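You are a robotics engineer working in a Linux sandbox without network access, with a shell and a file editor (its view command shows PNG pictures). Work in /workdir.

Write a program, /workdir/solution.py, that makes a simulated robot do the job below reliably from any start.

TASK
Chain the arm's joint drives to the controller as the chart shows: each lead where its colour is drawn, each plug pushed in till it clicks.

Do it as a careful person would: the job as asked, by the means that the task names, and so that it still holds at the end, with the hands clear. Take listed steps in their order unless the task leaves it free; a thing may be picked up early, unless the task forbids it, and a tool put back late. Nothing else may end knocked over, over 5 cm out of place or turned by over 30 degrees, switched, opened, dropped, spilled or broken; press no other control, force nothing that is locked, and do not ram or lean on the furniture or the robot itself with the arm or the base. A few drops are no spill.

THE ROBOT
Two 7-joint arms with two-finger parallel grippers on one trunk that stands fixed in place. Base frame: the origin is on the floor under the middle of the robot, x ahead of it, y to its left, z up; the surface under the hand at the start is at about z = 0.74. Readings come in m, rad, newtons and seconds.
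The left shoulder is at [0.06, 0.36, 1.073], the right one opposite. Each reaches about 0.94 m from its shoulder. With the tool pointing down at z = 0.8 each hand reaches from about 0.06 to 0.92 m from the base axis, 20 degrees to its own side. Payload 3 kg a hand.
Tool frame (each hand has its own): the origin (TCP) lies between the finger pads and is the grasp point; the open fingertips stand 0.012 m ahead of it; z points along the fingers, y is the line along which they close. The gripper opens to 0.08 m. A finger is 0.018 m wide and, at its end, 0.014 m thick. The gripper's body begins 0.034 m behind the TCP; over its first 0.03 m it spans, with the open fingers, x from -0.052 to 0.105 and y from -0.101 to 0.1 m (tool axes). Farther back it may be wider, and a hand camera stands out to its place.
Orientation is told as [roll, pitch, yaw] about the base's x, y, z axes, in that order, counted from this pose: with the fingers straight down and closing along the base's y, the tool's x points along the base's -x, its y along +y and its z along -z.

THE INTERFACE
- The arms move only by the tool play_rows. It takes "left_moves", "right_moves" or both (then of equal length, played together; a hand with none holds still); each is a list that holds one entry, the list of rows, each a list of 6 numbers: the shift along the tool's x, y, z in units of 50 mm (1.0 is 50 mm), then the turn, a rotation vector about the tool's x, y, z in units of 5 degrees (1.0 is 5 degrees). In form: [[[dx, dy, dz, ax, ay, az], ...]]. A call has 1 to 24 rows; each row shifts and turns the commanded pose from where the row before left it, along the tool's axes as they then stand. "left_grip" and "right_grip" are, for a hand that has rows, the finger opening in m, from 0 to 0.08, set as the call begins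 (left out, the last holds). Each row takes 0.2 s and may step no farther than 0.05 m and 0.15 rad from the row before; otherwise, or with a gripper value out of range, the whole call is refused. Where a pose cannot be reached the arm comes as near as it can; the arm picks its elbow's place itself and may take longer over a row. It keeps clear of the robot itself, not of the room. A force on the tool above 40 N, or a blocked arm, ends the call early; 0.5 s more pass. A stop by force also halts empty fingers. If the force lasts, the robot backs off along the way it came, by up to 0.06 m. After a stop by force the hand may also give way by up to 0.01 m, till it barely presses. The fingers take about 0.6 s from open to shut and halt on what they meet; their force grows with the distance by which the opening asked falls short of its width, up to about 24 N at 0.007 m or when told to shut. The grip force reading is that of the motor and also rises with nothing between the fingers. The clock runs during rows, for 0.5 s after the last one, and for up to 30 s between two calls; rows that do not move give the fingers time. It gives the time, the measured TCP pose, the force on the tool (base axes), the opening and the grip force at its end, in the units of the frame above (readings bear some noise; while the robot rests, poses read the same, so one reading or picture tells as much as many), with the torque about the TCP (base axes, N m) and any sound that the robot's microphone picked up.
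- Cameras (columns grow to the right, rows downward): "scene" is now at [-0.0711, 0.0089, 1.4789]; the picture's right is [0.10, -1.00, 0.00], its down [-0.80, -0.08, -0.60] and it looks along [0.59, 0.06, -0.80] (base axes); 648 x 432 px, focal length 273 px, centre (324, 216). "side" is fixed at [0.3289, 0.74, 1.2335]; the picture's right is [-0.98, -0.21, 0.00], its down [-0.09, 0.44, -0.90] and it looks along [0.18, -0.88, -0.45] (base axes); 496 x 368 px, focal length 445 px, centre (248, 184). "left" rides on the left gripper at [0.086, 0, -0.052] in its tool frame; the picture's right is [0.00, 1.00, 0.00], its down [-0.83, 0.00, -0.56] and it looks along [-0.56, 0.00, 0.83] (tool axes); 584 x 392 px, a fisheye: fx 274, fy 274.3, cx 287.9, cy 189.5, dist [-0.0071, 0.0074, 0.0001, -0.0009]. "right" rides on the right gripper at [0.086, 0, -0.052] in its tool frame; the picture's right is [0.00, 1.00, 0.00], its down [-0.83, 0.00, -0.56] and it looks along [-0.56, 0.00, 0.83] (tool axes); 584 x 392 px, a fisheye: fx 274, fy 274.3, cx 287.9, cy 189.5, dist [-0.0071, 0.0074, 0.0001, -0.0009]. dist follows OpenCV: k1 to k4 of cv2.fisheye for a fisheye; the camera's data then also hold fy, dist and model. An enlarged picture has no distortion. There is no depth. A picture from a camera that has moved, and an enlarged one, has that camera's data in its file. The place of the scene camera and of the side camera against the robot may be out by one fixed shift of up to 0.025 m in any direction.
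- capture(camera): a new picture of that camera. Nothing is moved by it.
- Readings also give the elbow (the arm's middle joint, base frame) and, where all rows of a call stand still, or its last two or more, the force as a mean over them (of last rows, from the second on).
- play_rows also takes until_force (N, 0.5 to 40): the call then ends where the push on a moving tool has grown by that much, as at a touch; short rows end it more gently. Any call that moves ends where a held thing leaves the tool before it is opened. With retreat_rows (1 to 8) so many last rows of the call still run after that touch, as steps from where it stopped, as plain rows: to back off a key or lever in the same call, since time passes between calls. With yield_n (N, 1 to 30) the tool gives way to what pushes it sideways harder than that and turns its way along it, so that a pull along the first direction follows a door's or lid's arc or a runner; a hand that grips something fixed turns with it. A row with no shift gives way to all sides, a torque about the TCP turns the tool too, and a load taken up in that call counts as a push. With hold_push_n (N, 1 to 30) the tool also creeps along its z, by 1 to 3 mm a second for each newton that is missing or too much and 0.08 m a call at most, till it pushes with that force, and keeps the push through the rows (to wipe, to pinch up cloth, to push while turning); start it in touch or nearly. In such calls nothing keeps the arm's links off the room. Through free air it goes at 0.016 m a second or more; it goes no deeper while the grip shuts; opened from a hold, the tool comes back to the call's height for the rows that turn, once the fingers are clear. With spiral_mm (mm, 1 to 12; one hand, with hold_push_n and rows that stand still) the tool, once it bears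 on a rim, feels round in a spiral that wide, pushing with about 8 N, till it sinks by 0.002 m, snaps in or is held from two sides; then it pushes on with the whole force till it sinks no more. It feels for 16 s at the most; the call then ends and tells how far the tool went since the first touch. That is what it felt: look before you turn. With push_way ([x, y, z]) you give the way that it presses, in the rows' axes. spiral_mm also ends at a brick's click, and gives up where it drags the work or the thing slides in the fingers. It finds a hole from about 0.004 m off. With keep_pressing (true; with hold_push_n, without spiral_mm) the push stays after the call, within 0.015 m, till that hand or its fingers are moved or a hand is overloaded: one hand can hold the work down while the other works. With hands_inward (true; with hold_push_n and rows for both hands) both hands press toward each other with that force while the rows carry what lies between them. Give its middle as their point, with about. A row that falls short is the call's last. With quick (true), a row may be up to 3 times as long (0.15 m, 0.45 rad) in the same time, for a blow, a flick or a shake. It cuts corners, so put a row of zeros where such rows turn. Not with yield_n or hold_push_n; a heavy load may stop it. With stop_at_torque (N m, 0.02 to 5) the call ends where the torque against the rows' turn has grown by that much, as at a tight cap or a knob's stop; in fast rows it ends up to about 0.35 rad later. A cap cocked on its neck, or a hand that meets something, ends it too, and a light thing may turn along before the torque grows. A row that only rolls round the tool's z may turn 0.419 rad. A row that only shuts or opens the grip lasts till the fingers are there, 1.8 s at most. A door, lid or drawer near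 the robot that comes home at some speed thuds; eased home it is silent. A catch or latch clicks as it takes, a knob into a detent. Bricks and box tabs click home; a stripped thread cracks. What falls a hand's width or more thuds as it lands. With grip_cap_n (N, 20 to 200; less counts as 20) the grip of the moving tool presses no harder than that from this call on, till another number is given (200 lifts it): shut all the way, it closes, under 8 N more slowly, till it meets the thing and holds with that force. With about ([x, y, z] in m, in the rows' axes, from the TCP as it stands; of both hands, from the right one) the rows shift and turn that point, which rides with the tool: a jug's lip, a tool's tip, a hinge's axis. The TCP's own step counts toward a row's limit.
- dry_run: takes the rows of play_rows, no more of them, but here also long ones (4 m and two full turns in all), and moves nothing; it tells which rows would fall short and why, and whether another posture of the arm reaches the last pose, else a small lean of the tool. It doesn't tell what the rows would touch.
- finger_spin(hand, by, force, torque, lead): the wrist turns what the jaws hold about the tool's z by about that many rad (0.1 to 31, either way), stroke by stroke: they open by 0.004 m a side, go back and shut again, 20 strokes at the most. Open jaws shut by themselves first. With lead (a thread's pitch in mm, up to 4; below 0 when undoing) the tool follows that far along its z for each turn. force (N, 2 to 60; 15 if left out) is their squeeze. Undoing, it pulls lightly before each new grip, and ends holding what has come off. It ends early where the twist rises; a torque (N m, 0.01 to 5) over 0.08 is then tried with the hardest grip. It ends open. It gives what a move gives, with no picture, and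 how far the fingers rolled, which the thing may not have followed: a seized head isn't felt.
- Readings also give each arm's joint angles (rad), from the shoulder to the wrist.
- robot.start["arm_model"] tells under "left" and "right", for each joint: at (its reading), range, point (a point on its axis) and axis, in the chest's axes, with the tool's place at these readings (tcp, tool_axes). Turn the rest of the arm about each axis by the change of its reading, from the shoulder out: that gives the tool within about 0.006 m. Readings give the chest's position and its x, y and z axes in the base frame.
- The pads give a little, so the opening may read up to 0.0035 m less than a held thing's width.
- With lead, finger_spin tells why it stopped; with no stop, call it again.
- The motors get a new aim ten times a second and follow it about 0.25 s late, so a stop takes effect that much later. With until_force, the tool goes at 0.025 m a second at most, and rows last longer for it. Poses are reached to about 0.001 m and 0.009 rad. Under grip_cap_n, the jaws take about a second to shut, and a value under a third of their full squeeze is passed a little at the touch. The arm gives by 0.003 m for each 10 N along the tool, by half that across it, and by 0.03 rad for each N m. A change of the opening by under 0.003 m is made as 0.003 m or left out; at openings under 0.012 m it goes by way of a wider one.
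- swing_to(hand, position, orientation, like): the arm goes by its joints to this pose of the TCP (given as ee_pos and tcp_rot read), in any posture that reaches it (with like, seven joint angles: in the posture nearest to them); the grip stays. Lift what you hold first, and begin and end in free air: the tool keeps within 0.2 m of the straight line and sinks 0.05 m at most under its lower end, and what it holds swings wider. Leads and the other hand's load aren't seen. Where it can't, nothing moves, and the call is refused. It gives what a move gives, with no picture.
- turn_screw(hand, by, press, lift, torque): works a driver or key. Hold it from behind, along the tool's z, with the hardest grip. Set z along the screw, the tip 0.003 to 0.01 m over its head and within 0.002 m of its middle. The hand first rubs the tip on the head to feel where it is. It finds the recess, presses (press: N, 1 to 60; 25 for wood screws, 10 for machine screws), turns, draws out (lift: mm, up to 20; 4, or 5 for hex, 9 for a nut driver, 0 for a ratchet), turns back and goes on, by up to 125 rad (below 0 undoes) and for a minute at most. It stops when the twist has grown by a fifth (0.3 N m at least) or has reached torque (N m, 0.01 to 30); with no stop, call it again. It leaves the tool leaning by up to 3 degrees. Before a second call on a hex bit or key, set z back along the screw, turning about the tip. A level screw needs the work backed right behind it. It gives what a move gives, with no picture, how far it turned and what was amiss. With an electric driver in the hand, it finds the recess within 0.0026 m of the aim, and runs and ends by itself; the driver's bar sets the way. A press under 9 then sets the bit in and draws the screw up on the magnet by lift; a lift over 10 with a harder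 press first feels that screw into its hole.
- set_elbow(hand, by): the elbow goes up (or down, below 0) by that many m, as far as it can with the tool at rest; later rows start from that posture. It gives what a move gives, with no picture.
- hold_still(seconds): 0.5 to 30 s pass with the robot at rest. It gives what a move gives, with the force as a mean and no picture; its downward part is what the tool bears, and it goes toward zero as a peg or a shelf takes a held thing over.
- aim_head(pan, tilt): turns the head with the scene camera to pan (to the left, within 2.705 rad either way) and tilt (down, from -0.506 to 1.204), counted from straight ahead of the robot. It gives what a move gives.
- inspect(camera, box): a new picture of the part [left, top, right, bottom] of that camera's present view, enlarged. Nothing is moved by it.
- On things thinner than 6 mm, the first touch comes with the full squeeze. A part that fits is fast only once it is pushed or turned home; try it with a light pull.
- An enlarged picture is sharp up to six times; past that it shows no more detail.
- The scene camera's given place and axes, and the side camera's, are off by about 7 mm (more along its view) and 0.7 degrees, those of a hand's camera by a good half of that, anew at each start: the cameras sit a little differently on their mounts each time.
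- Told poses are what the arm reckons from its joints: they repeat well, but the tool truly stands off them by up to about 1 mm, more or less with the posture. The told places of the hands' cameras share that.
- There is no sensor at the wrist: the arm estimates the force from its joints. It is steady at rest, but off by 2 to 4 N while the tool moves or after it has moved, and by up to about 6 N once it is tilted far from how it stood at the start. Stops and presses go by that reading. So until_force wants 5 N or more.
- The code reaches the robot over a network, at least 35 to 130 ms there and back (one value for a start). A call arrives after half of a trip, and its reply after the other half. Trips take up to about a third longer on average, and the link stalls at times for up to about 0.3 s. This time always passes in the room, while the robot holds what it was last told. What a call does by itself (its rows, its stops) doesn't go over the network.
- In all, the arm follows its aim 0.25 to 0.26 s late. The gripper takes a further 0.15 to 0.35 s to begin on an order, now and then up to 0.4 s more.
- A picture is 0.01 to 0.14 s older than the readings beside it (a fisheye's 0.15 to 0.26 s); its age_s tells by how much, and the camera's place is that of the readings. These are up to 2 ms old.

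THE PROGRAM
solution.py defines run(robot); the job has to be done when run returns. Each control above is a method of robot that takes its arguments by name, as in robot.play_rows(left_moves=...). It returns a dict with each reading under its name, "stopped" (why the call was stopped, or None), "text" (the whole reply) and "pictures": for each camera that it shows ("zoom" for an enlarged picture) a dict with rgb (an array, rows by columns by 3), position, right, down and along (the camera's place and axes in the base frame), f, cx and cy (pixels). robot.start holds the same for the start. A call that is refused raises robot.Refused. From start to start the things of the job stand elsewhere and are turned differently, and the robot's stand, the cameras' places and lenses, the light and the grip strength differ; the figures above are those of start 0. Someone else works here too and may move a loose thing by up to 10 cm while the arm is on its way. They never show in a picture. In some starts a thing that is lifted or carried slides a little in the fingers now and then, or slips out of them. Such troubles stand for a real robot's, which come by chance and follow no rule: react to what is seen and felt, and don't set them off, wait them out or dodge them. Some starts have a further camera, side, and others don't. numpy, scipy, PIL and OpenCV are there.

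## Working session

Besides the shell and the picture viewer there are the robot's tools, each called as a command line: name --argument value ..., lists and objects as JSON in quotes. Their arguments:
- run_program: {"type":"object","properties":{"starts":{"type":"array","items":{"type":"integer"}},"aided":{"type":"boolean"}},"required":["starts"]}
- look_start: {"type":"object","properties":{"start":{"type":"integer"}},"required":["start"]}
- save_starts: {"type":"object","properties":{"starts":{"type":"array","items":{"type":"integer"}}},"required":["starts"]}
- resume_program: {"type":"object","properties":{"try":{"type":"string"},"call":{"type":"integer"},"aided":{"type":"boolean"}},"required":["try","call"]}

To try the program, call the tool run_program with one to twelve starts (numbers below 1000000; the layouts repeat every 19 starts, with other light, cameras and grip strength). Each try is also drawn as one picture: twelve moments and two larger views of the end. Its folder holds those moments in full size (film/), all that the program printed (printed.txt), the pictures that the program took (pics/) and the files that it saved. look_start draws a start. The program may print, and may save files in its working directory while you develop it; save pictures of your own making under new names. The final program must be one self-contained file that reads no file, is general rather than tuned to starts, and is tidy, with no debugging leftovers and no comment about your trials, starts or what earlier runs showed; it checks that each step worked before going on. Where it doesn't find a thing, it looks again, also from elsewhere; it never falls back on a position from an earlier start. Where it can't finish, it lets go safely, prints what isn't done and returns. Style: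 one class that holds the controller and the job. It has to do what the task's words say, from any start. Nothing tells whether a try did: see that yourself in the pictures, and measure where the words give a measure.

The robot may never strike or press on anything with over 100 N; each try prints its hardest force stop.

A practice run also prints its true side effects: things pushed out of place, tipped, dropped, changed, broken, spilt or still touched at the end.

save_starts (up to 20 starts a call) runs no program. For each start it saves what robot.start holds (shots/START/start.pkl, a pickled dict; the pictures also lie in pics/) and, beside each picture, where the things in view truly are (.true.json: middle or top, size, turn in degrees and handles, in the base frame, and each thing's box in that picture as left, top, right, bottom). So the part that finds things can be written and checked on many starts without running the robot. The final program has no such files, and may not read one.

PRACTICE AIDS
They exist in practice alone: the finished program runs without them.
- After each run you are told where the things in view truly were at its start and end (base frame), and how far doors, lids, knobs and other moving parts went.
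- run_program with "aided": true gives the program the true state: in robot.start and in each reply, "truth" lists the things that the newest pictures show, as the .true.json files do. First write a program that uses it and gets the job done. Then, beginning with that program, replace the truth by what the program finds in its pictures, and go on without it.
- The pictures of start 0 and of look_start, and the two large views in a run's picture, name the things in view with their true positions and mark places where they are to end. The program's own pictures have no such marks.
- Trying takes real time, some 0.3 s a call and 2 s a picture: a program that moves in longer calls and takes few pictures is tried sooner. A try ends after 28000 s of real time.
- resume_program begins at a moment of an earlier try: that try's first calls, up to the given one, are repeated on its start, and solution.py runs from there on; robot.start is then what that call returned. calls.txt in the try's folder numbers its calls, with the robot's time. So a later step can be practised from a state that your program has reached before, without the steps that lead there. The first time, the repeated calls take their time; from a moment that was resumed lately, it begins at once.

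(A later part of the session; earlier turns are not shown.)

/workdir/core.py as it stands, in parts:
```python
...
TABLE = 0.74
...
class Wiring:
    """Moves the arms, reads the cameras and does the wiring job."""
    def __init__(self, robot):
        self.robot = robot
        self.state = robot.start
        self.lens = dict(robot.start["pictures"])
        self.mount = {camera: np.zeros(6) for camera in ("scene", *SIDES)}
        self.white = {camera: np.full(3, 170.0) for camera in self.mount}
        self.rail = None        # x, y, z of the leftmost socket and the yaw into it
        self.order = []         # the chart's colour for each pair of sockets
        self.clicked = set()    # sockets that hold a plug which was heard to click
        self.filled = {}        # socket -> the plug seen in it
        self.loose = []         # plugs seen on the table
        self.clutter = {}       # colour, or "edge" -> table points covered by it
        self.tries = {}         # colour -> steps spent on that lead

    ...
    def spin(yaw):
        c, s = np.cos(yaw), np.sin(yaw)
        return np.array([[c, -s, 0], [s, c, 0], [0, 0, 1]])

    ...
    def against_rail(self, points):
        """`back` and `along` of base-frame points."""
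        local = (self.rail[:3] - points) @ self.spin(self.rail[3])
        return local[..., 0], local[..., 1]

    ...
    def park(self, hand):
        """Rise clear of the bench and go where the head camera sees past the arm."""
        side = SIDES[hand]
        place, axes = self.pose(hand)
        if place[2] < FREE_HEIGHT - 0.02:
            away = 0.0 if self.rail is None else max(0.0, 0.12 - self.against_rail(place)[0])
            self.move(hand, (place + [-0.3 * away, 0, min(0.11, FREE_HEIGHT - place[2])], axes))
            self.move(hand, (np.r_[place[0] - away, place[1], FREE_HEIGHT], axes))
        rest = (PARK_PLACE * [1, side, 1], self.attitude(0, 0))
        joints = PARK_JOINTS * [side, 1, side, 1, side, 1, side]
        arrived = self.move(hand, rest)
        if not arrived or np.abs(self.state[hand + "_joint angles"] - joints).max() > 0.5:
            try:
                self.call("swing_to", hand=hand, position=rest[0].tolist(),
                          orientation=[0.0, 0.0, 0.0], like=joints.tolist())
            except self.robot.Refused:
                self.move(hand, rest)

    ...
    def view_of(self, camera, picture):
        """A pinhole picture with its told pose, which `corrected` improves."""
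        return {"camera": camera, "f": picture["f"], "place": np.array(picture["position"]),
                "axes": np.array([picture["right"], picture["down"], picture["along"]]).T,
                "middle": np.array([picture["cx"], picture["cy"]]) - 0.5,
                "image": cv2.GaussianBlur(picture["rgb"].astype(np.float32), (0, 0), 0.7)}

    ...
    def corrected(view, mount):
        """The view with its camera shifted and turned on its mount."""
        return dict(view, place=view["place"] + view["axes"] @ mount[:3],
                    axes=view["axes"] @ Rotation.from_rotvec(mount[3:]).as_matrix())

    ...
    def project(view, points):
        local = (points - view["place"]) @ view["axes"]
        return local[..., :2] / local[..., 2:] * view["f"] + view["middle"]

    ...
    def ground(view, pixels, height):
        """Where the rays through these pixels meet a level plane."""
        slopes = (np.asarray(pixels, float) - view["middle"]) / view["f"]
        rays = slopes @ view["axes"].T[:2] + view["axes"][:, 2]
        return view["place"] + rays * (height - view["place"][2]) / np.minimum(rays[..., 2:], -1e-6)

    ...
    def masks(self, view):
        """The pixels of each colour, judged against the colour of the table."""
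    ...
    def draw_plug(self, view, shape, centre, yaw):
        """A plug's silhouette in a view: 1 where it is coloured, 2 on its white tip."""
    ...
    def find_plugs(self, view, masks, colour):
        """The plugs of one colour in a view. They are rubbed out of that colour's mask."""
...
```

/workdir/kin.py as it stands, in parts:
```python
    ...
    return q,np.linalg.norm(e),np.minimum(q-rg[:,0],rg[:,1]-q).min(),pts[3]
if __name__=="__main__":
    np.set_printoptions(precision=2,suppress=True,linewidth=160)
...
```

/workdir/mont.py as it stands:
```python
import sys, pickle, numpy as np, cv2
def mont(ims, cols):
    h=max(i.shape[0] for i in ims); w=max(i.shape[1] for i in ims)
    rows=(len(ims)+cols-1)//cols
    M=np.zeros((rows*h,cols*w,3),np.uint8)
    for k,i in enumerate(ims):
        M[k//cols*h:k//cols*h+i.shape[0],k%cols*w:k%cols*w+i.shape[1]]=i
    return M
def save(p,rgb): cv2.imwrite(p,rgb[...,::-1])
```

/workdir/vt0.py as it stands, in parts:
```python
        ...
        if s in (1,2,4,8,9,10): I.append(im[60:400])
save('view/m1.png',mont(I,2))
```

```bash
cd /workdir; cut -c1-330 runs/012_start0/notes.txt | awk '!(/^\[/ && c++>14)' | uniq | head -120
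```

```text
calib left [-0.7 -1.1 -8.3  0.   0.  -8.1] [198.01901 198.20137 181.68375]
calib right [-2.6  0.9 -8.1  0.   0.   0.8] [194.82397 193.82462 176.68985]
fit_rail [0, 1, 2, 5, 6, 7] [-0.   0.4  0.  -0.3 -0.2 -0.4 -0.1  0.3  0.   0.2  0.4 -0.4]
rail [611.9 236.9 774.5  -3.3] scene [ 3.2 -7.  19.   5.7  1.9  6.9]
chart ['yellow', 'blue', 'red', 'green']
[41s real 31s] clicked [] filled [] R(114,480 y-5 q91 e-1,-1,-0) R(120,564 y-5 q89 e-1,-1,-0) Y(70,313 y-12 q95 e-0,-1,-1) Y(87,395 y-10 q97 e-0,-0,0) G(60,85 y0 q85 e-0,-1,1) G(61,169 y0 q88 e0,-1,-0) B(132,17 y-30 q86 e1,0,-1) B(174,89 y-29 q86 e1,1,0)
 SHIFT G(60,85 y0 q85 e-0,-1,1) to [ 110. -110.]
   SETBACK no hand can take the plug
[41s real 33s] clicked [] filled [] R(114,480 y-5 q91 e-1,-1,-0) R(120,564 y-5 q88 e-1,-1,-0) Y(70,312 y-11 q95 e-0,-1,-1) Y(86,395 y-10 q97 e-0,-0,0) G(60,85 y0 q84 e-0,-1,1) G(61,169 y0 q88 e0,-1,0) B(132,17 y-30 q85 e1,1,-0) B(174,89 y-29 q86 e0,1,0)
 SHIFT G(60,85 y0 q84 e-0,-1,1) to [ 110. -110.]
   SETBACK no hand can take the plug
[41s real 35s] clicked [] filled [] R(114,480 y-5 q91 e-1,-1,-1) R(120,564 y-5 q89 e-1,-1,-0) Y(70,312 y-12 q95 e-0,-1,-1) Y(86,395 y-10 q97 e-0,-0,0) G(60,85 y0 q85 e-0,-1,1) G(61,169 y0 q88 e0,-1,0) B(132,17 y-29 q86 e1,1,0) B(174,89 y-29 q86 e0,1,0)
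 SHIFT G(60,85 y0 q85 e-0,-1,1) to [ 110. -110.]
   SETBACK no hand can take the plug
[41s real 37s] clicked [] filled [] R(114,480 y-5 q91 e-1,-1,-1) R(120,564 y-5 q89 e-1,-1,-0) Y(70,312 y-12 q95 e-0,-1,-1) Y(86,395 y-11 q96 e-0,-0,-0) G(60,85 y0 q85 e-0,-1,1) G(61,169 y0 q88 e0,-1,-0) B(133,17 y-29 q86 e1,0,0) B(174,89 y-29 q86 e0,1,0)
 SHIFT G(60,85 y0 q85 e-0,-1,1) to [ 110. -110.]
   SETBACK no hand can take the plug
[41s real 39s] clicked [] filled [] R(114,480 y-5 q90 e-1,-1,-0) R(120,564 y-5 q89 e-1,-1,-0) Y(70,312 y-11 q96 e-1,-1,-0) Y(86,395 y-10 q96 e-0,-0,0) G(60,85 y0 q84 e-0,-1,1) G(61,169 y0 q88 e0,-1,-0) B(133,17 y-30 q85 e1,0,-0) B(174,89 y-29 q86 e1,1,0)
 SHIFT G(60,85 y0 q84 e-0,-1,1) to [ 110. -110.]
   SETBACK no hand can take the plug
[41s real 41s] clicked [] filled [] R(114,480 y-5 q90 e-1,-1,-0) R(120,564 y-5 q89 e-1,-1,-0) Y(70,312 y-11 q95 e-0,-1,-1) Y(87,395 y-10 q97 e-0,-0,0) G(60,85 y0 q85 e-0,-1,1) G(61,169 y0 q88 e0,-1,0) B(132,17 y-29 q86 e1,1,0) B(174,89 y-28 q86 e0,1,1)
 SHIFT G(60,85 y0 q85 e-0,-1,1) to [ 110. -110.]
   SETBACK no hand can take the plug
[41s real 43s] clicked [] filled [] R(114,480 y-5 q90 e-1,-1,-1) R(120,564 y-5 q89 e-1,-1,-0) Y(70,312 y-12 q96 e-1,-1,-1) Y(86,395 y-11 q96 e-0,-0,-0) G(60,85 y0 q84 e-0,-1,1) G(61,169 y0 q88 e0,-1,-0) B(132,17 y-29 q86 e1,1,0) B(174,89 y-28 q86 e0,1,1)
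 SHIFT G(60,85 y0 q84 e-0,-1,1) to [ 110. -110.]
   SETBACK no hand can take the plug
[41s real 45s] clicked [] filled [] R(114,480 y-5 q90 e-1,-1,-0) R(120,564 y-5 q88 e-1,-1,-1) Y(70,312 y-11 q96 e-1,-1,-1) Y(87,395 y-10 q97 e-0,-0,0) G(60,85 y0 q85 e-0,-1,1) G(61,169 y0 q88 e0,-1,0) B(133,17 y-30 q86 e1,0,-0) B(174,89 y-30 q86 e0,1,-0)
 SHIFT G(60,85 y0 q85 e-0,-1,1) to [ 110. -110.]
   SETBACK no hand can take the plug
[41s real 47s] clicked [] filled [] R(114,480 y-5 q90 e-1,-1,-0) R(121,564 y-5 q89 e-1,-1,-0) Y(70,312 y-12 q95 e-0,-1,-1) Y(86,395 y-10 q96 e-0,0,0) G(60,85 y0 q84 e-0,-1,1) G(61,169 y0 q88 e0,-1,0) B(132,17 y-29 q86 e1,1,0) B(174,89 y-29 q85 e0,1,0)
 SHIFT G(60,85 y0 q84 e-0,-1,1) to [ 110. -110.]
   SETBACK no hand can take the plug
[41s real 49s] clicked [] filled [] R(113,480 y-5 q90 e-1,-1,-0) R(120,564 y-5 q89 e-1,-1,-1) Y(70,312 y-11 q95 e-0,-1,-1) Y(87,395 y-10 q97 e-0,-0,0) G(60,85 y0 q84 e-0,-1,1) G(61,169 y0 q87 e0,-1,-1) B(132,17 y-30 q84 e1,1,-0) B(174,89 y-29 q86 e0,1,0)
 SHIFT G(60,85 y0 q84 e-0,-1,1) to [ 110. -110.]
   SETBACK no hand can take the plug
[41s real 51s] clicked [] filled [] R(114,480 y-5 q90 e-1,-1,-0) R(120,564 y-5 q89 e-1,-1,-0) Y(70,312 y-12 q96 e-1,-1,-1) Y(86,395 y-10 q97 e-0,-0,0) G(60,85 y0 q85 e-0,-1,1) G(61,169 y0 q88 e0,-1,-0) B(133,17 y-30 q85 e1,0,-0) B(174,89 y-29 q86 e0,1,0)
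 SHIFT G(60,85 y0 q85 e-0,-1,1) to [ 110. -110.]
   SETBACK no hand can take the plug
[41s real 53s] clicked [] filled [] R(114,480 y-5 q90 e-1,-1,-0) R(120,564 y-5 q89 e-1,-1,-0) Y(70,312 y-11 q95 e-0,-1,-1) Y(87,395 y-10 q97 e-0,-0,0) G(60,85 y0 q85 e-0,-1,1) G(61,169 y0 q88 e0,-1,0) B(132,17 y-29 q86 e1,1,0) B(174,89 y-29 q86 e0,1,0)
 SHIFT G(60,85 y0 q85 e-0,-1,1) to [ 110. -110.]
   SETBACK no hand can take the plug
[41s real 55s] clicked [] filled [] R(114,480 y-5 q90 e-1,-1,-0) R(121,564 y-5 q88 e-1,-1,-0) Y(70,312 y-12 q96 e-1,-1,-1) Y(86,395 y-10 q97 e-0,0,0) G(60,85 y0 q84 e-0,-1,1) G(61,169 y0 q88 e0,-1,0) B(133,17 y-29 q85 e1,0,0) B(174,89 y-29 q86 e0,1,0)
 SHIFT Y(86,395 y-10 q97 e-0,0,0) to [110. 690.]
   take right Y(87,395 y-11 q94 e-1,0,-0) w 0.0163 z 0.7573 [0.244, 0.517, 0.133, 2.332, -0.241, 0.307, 0.78]
[95s real 116s] clicked [] filled [] R(114,481 y-1 q75 e-1,-1,-0 t91 h16) R(120,564 y-5 q89 e-1,-1,-0) Y(140,467 y54 q89 e-1,-5,4 t82 h25) Y(108,689 y-23 q94 e-1,-1,-0) G(60,85 y0 q85 e-0,-1,1) G(61,169 y0 q88 e0,-1,0) B(132,17 y-29 q85 e1,0,0) B(174,89 y-30 q86 e0,1,-0)
 SHIFT R(114,481 y-1 q75 e-1,-1,-0 t91 h16) to [ 80. 290.]
   take right R(114,481 y0 q89 e-1,-0,0 t91 h16) w 0.0163 z 0.7575 [0.164, 0.435, 0.066, 2.512, -0.157, 0.201, 0.391]
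   ! play_rows t=120.9 heard=thud None 
[137s real 169s] clicked [] filled [] R(79,292 y-3 q93 e-0,-0,1) R(152,439 y-47 q88 e0,0,-1 t87 h18) Y(198,338 y61 q93 e-0,-1,-0) Y(113,568 y-21 q96 e-1,-1,-0) G(60,85 y0 q85 e-0,-1,1) G(61,169 y0 q88 e0,-1,0) B(132,17 y-30 q85 e1,0,-0) B(174,89 y-29 q86 e0,1,1)
 SHIFT Y(198,338 y61 q93 e-0,-1,-0) to [110. 490.]
   take right Y(199,339 y62 q94 e-2,0,0) w 0.0163 z 0.7573 [0.529, 0.414, 0.07, 2.56, -0.171, 0.171, -0.321]
 SHIFT R(164,367 y34 q86 e-1,-1,-0) to [ 80. 290.]
   take right R(166,368 y35 q93 e-2,-0,0) w 0.0163 z 0.7575 [0.408, 0.431, 0.089, 2.524, -0.197, 0.19, 0.068]
 SEAT R(78,293 y8 q92 e-0,-1,-1) in 4
   take right R(80,293 y9 q92 e-3,-1,0) w 0.0163 z 0.7552 [0.367, 0.616, 0.124, 2.14, -1.822, 0.213, 2.073]
   ! play_rows t=235.9 heard=snap stopped in row 6 (right hand): it sank and bears again, or is held from two sides; the commanded pose is now the measured one 
   push True back 29.3 along -1.3 z +8.7 [0.008, 0.0008, -0.0001] w 0.0163
 SHIFT R(84,441 y-35 q76 e-0,-0,0) to [ 80. 391.]
   SETBACK no hand can take the plug
 SHIFT R(84,441 y-36 q77 e-0,-0,-0) to [ 80. 391.]
   SETBACK no hand can take the plug
 SHIFT R(84,441 y-36 q77 e-0,-0,-0) to [ 80. 391.]
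   SETBACK no hand can take the plug
 SHIFT R(84,441 y-35 q77 e0,-0,0) to [ 80. 391.]
   SETBACK no hand can take the plug
 SHIFT R(84,441 y-35 q76 e0,-0,0) to [ 80. 391.]
   SETBACK no hand can take the plug
 SHIFT R(84,441 y-36 q77 e0,-0,-0) to [ 80. 391.]
   SETBACK no hand can take the plug
 SHIFT R(84,441 y-35 q77 e0,-0,0) to [ 80. 391.]
   SETBACK no hand can take the plug
 SHIFT Y(157,513 y-48 q92 e-0,-1,0) to [110. 670.]
   take right Y(158,513 y-48 q96 e-1,0,0) w 0.0163 z 0.7584 [0.023, 0.374, 0.113, 2.658, -0.335, 0.12, 1.314]
 SHIFT Y(118,563 y-32 q93 e0,-1,-1 t88 h16) to [110. 670.]
   take right Y(118,563 y-31 q95 e-0,-0,-0 t89 h16) w 0.0163 z 0.7577 [0.003, 0.41, 0.049, 2.571, -0.136, 0.159, 0.728]
 SHIFT Y(110,570 y-29 q94 e-0,-1,1 t88 h16) to [110. 670.]
   take right Y(110,570 y-29 q95 e-0,1,0 t88 h16) w 0.0163 z 0.7575 [-0.003, 0.419, 0.044, 2.548, -0.096, 0.178, 0.653]
 SHIFT Y(99,562 y-22 q95 e-0,-1,1 t88 h17) to [110. 670.]
   take right Y(99,562 y-22 q95 e-1,-1,1 t88 h17) w 0.0163 z 0.7576 [0.016, 0.435, 0.044, 2.51, -0.087, 0.195, 0.531]
 SHIFT Y(105,567 y-24 q96 e-0,-1,0 t88 h17) to [110. 670.]
   take right Y(106,567 y-25 q94 e-1,0,-0 t88 h16) w 0.0163 z 0.7575 [0.024, 0.426, 0.026, 2.534, -0.094, 0.182, 0.581]
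 SHIFT Y(101,563 y-20 q94 e-0,-1,1 t88 h18) to [110. 670.]
   take right Y(102,562 y-21 q94 e-1,1,0 t88 h17) w 0.0163 z 0.7575 [0.012, 0.431, 0.045, 2.519, -0.07, 0.195, 0.504]
 SHIFT Y(102,570 y-22 q94 e-0,-1,1 t88 h18) to [110. 670.]
   take right Y(103,569 y-23 q94 e-1,0,0 t88 h17) w 0.0163 z 0.7576 [0.021, 0.429, 0.026, 2.522, -0.08, 0.192, 0.543]
 SHIFT Y(99,565 y-21 q94 e-0,-1,-0 t88 h18) to [110. 670.]
   take right Y(100,564 y-21 q95 e-0,0,1 t88 h17) w 0.0163 z 0.7577 [0.019, 0.431, 0.037, 2.517, -0.087, 0.194, 0.511]
 SHIFT Y(92,559 y-16 q95 e-1,-1,1 t88 h18) to [110. 670.]
   take right Y(92,558 y-16 q94 e-1,0,1 t88 h17) w 0.0163 z 0.7578 [0.035, 0.443, 0.033, 2.491, -0.077, 0.208, 0.442]
 SHIFT Y(99,566 y-20 q94 e-1,-1,0 t88 h18) to [110. 670.]
   take right Y(100,566 y-21 q94 e-1,1,0 t88 h17) w 0.0163 z 0.7565 [0.019, 0.436, 0.035, 2.513, -0.066, 0.194, 0.496]
 SHIFT Y(100,564 y-20 q94 e-0,-1,0 t88 h18) to [110. 670.]
   take right Y(101,564 y-21 q94 e-1,1,1 t88 h17) w 0.0163 z 0.7572 [0.026, 0.433, 0.03, 2.517, -0.077, 0.192, 0.501]
 SHIFT Y(104,572 y-23 q95 e-1,-1,1 t88 h18) to [110. 670.]
   take right Y(104,572 y-24 q94 e-0,-0,1 t88 h17) w 0.0163 z 0.7567 [0.005, 0.429, 0.037, 2.525, -0.068, 0.194, 0.534]
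 SHIFT B(132,17 y-30 q85 e2,1,-1) to [ 110. -130.]
   take left B(133,17 y-30 q93 e0,-0,-0) w 0.0163 z 0.7578 [0.503, 0.426, -0.124, 2.536, 0.279, 0.192, -0.417]
 SHIFT B(161,2 y-33 q86 e0,1,-1) to [110. -50.]
   take left B(162,3 y-32 q93 e-0,-0,0) w 0.0163 z 0.7573 [0.562, 0.393, -0.155, 2.621, 0.442, 0.145, -0.588]
 SHIFT G(61,169 y0 q88 e0,-1,0) to [110. 230.]
   take left G(61,169 y0 q90 e-0,-1,-1) w 0.0163 z 0.7578 [0.771, 0.637, -0.209, 2.094, 0.297, 0.438, 0.319]
 SHIFT G(116,125 y7 q89 e-1,-0,-1) to [110. 150.]
   take left G(117,126 y8 q91 e-1,-0,0) w 0.0163 z 0.7573 [0.85, 0.531, -0.265, 2.334, 0.405, 0.321, 0.379]
 SHIFT Y(46,470 y-36 q88 e0,-1,0 t86 h19) to [80.  0.]
   SETBACK no hand can take the plug
 SHIFT Y(46,470 y-36 q88 e0,-1,1 t86 h19) to [80.  0.]
   SETBACK no hand can take the plug
 SHIFT Y(46,470 y-36 q89 e0,-1,1 t86 h19) to [80.  0.]
   SETBACK no hand can take the plug
 SHIFT Y(46,470 y-36 q89 e0,-1,1 t86 h19) to [80.  0.]
   SETBACK no hand can take the plug
 SHIFT Y(46,470 y-35 q89 e0,-1,1 t86 h19) to [80.  0.]
   SETBACK no hand can take the plug
 SHIFT Y(46,470 y-36 q89 e0,-1,1 t86 h19) to [80.  0.]
   SETBACK no hand can take the plug
 SHIFT Y(46,470 y-36 q88 e0,-1,1 t86 h19) to [80.  0.]
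   SETBACK no hand can take the plug
 SHIFT Y(46,470 y-36 q89 e0,-1,1 t86 h19) to [80.  0.]
   SETBACK no hand can take the plug
```

View /workdir/runs/012_start0/film.png

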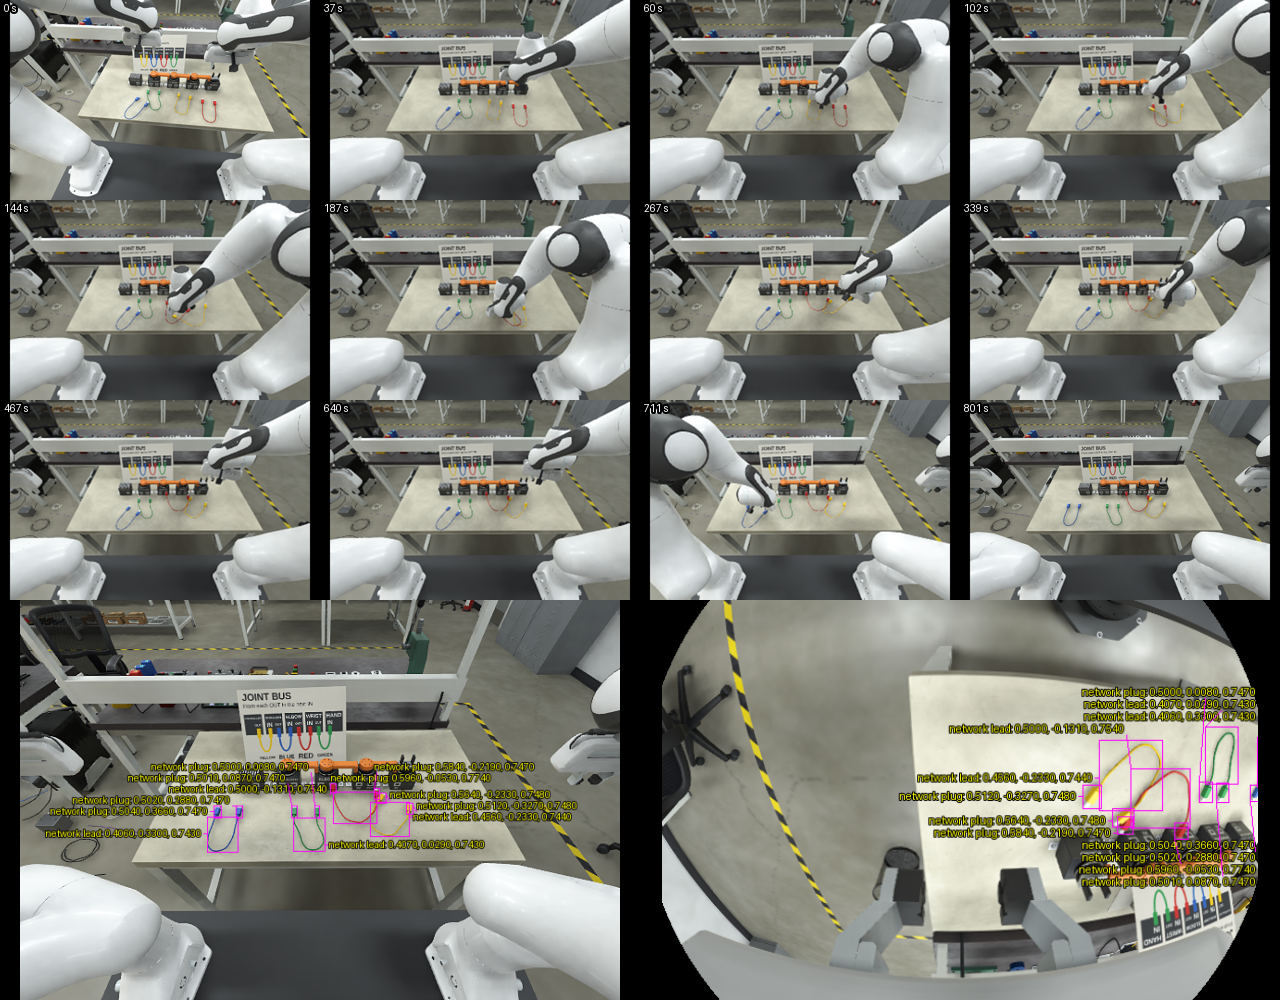

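```bash
cd /workdir; cat > top.py <<'E'
# top-view montage of the surveys of a run: top.py <run dir> [slice] [cols]
import sys,glob,json,pickle,types,os
from core import *
from mont import *
from PIL import Image
def load(f):
    d=json.load(open(f)); d['rgb']=np.array(Image.open(f[:-5]+'.png').convert('RGB')); return d
def surveys(d):
    w=Wiring(types.SimpleNamespace(start={'pictures':{}})); w.__dict__.update(pickle.load(open(d+'/calib.pkl','rb')))
    F=sorted((f for f in glob.glob(d+'/pics/*zoom*.json') if 'true' not in f),key=lambda f:int(os.path.basename(f).split('_')[0]))
    out=[];cur=[]
    for f in F:
        j=json.load(open(f))
        if j['position'][2]<1.3: cur=[]; continue
        j['rgb']=np.zeros((2,2,3),np.uint8); v=w.corrected(w.view_of('scene',j),w.mount['scene'])
        b,a=w.against_rail(w.ground(v,[324,216],TABLE))
        if b<0.06: continue
        if a<.1: cur=[]
        cur.append((f,v))
        if len(cur)==3: out.append(cur); cur=[]
    return w,out
def top(w,S,res=.0016):
    B,A=np.meshgrid(np.arange(-.03,.31,res),np.arange(-.2,.74,res),indexing='ij')
    X=np.r_[w.rail[:2],TABLE+.004]-np.dstack([B,A,0*A])@w.spin(w.rail[3]).T
    im=np.zeros(B.shape+(3,),np.uint8)
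    for f,v in S:
        u=w.project(v,X).astype(np.float32); ok=(u[...,0]>1)&(u[...,0]<646)&(u[...,1]>1)&(u[...,1]<430)
        src=cv2.GaussianBlur(load(f)['rgb'],(0,0),.7)
        im[ok]=np.uint8(np.clip(cv2.remap(src,u[...,0],u[...,1],1)*(185/w.white['scene']),0,255))[ok]
    return im
if __name__=='__main__':
    w,S=surveys(sys.argv[1]); I=[]; last=None
    for n,s in enumerate(S):
        im=top(w,s)
        if last is not None and (np.abs(im.astype(int)-last).max(2)>60).sum()<40: continue
        last=im.copy(); cv2.putText(im,f"{n} p{os.path.basename(s[0][0]).split('_')[0]}",(3,14),0,.5,(255,0,255),1); I.append(im)
    if len(sys.argv)>2: I=eval('I['+sys.argv[2]+']')
    save('view/m1.png',mont(I,int(sys.argv[3]) if len(sys.argv)>3 else 3)); print(len(S),len(I))
E
ls runs/012_start0/pics | sed -n 9,14p; python3 top.py runs/012_start0 :12
```

```text
007_scene.json
007_scene.png
008_zoom.json
008_zoom.png
009_zoom.json
009_zoom.png
49 12
```

View /workdir/view/m1.png

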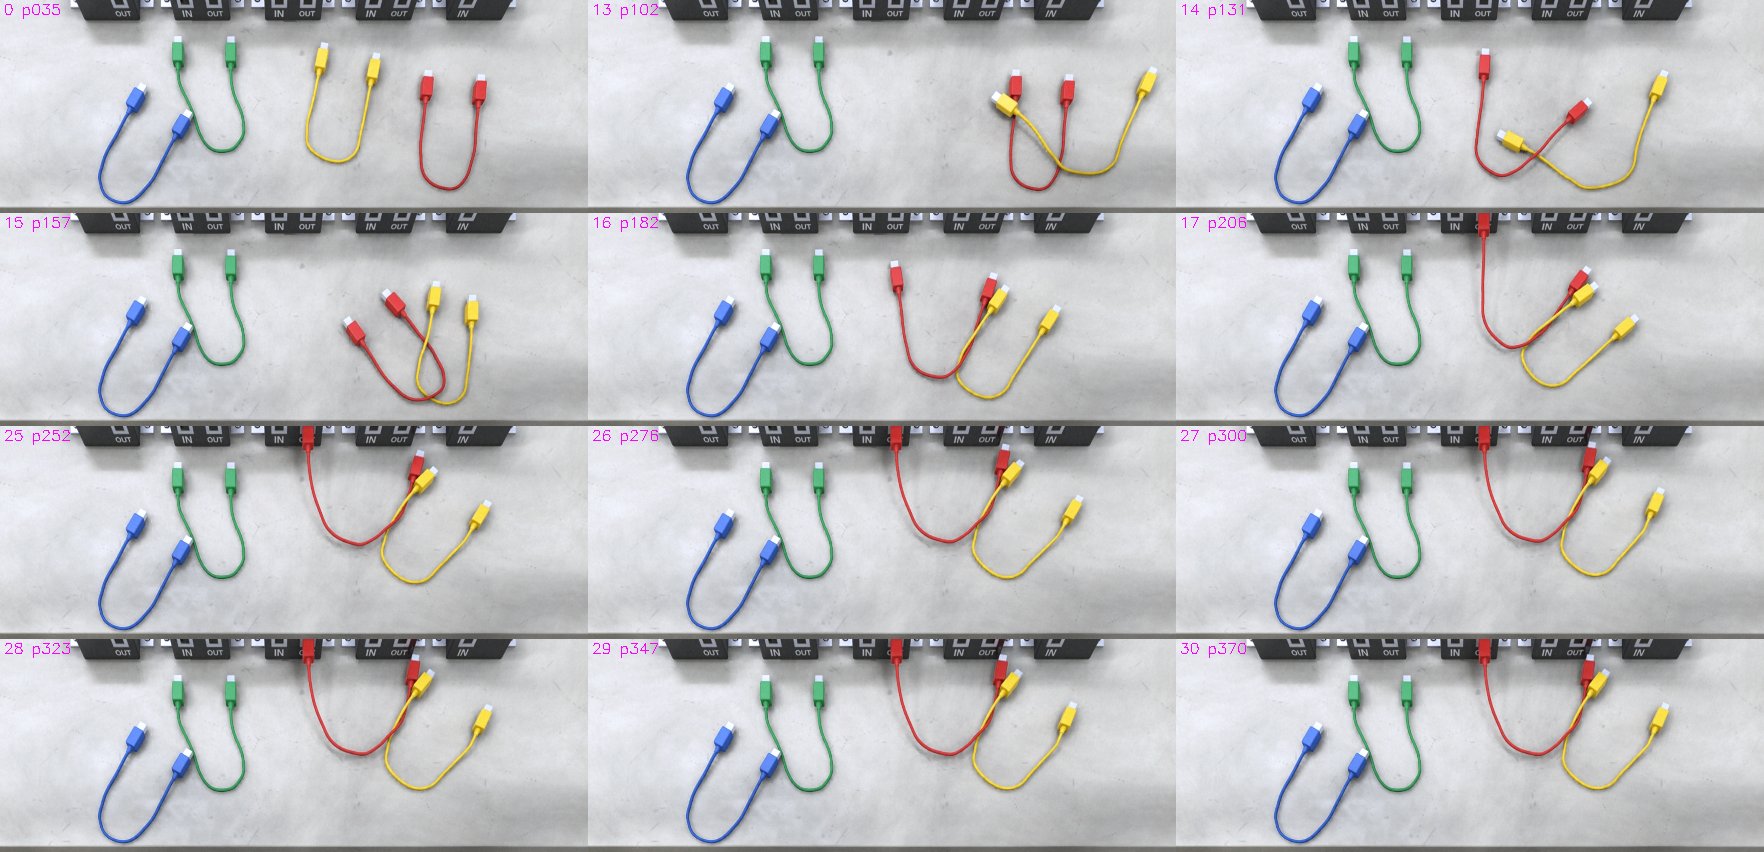

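```bash
cd /workdir; ls runs/012_start0/pics | grep -c true; python3 - <<'E'
from top import *
d='runs/012_start0'
w=Wiring(types.SimpleNamespace(start={'pictures':{}})); w.__dict__.update(pickle.load(open(d+'/calib.pkl','rb')))
F=sorted((f for f in glob.glob(d+'/pics/*zoom*.json') if 'true' not in f),key=lambda f:int(os.path.basename(f).split('_')[0]))
H=[f for f in F if json.load(open(f))['position'][2]<1.3][4:]
I=[]
for f,c in ((H[0],'yellow'),(H[3],'red'),(H[4],'red')):
    j=load(f); v=w.corrected(w.view_of('right',j),w.mount['right']); P=w.find_plugs(v,w.masks(v),c); im=j['rgb'].copy()
    p=min(P,key=lambda p:np.linalg.norm(w.project(v,p['centre'])-292))
    cv=w.draw_plug(v,im.shape[:2],p['centre'],p['yaw'])
    for k in (1,2): cv2.drawContours(im,cv2.findContours(np.uint8(cv==k),0,1)[0],-1,(0,255,255),1)
    u=w.project(v,p['centre']).astype(int); I.append(cv2.resize(im[max(0,u[1]-130):u[1]+110,u[0]-100:u[0]+100],None,fx=2.5,fy=2.5))
save('view/m1.png',mont(I,3))
E
```

```text
0
```

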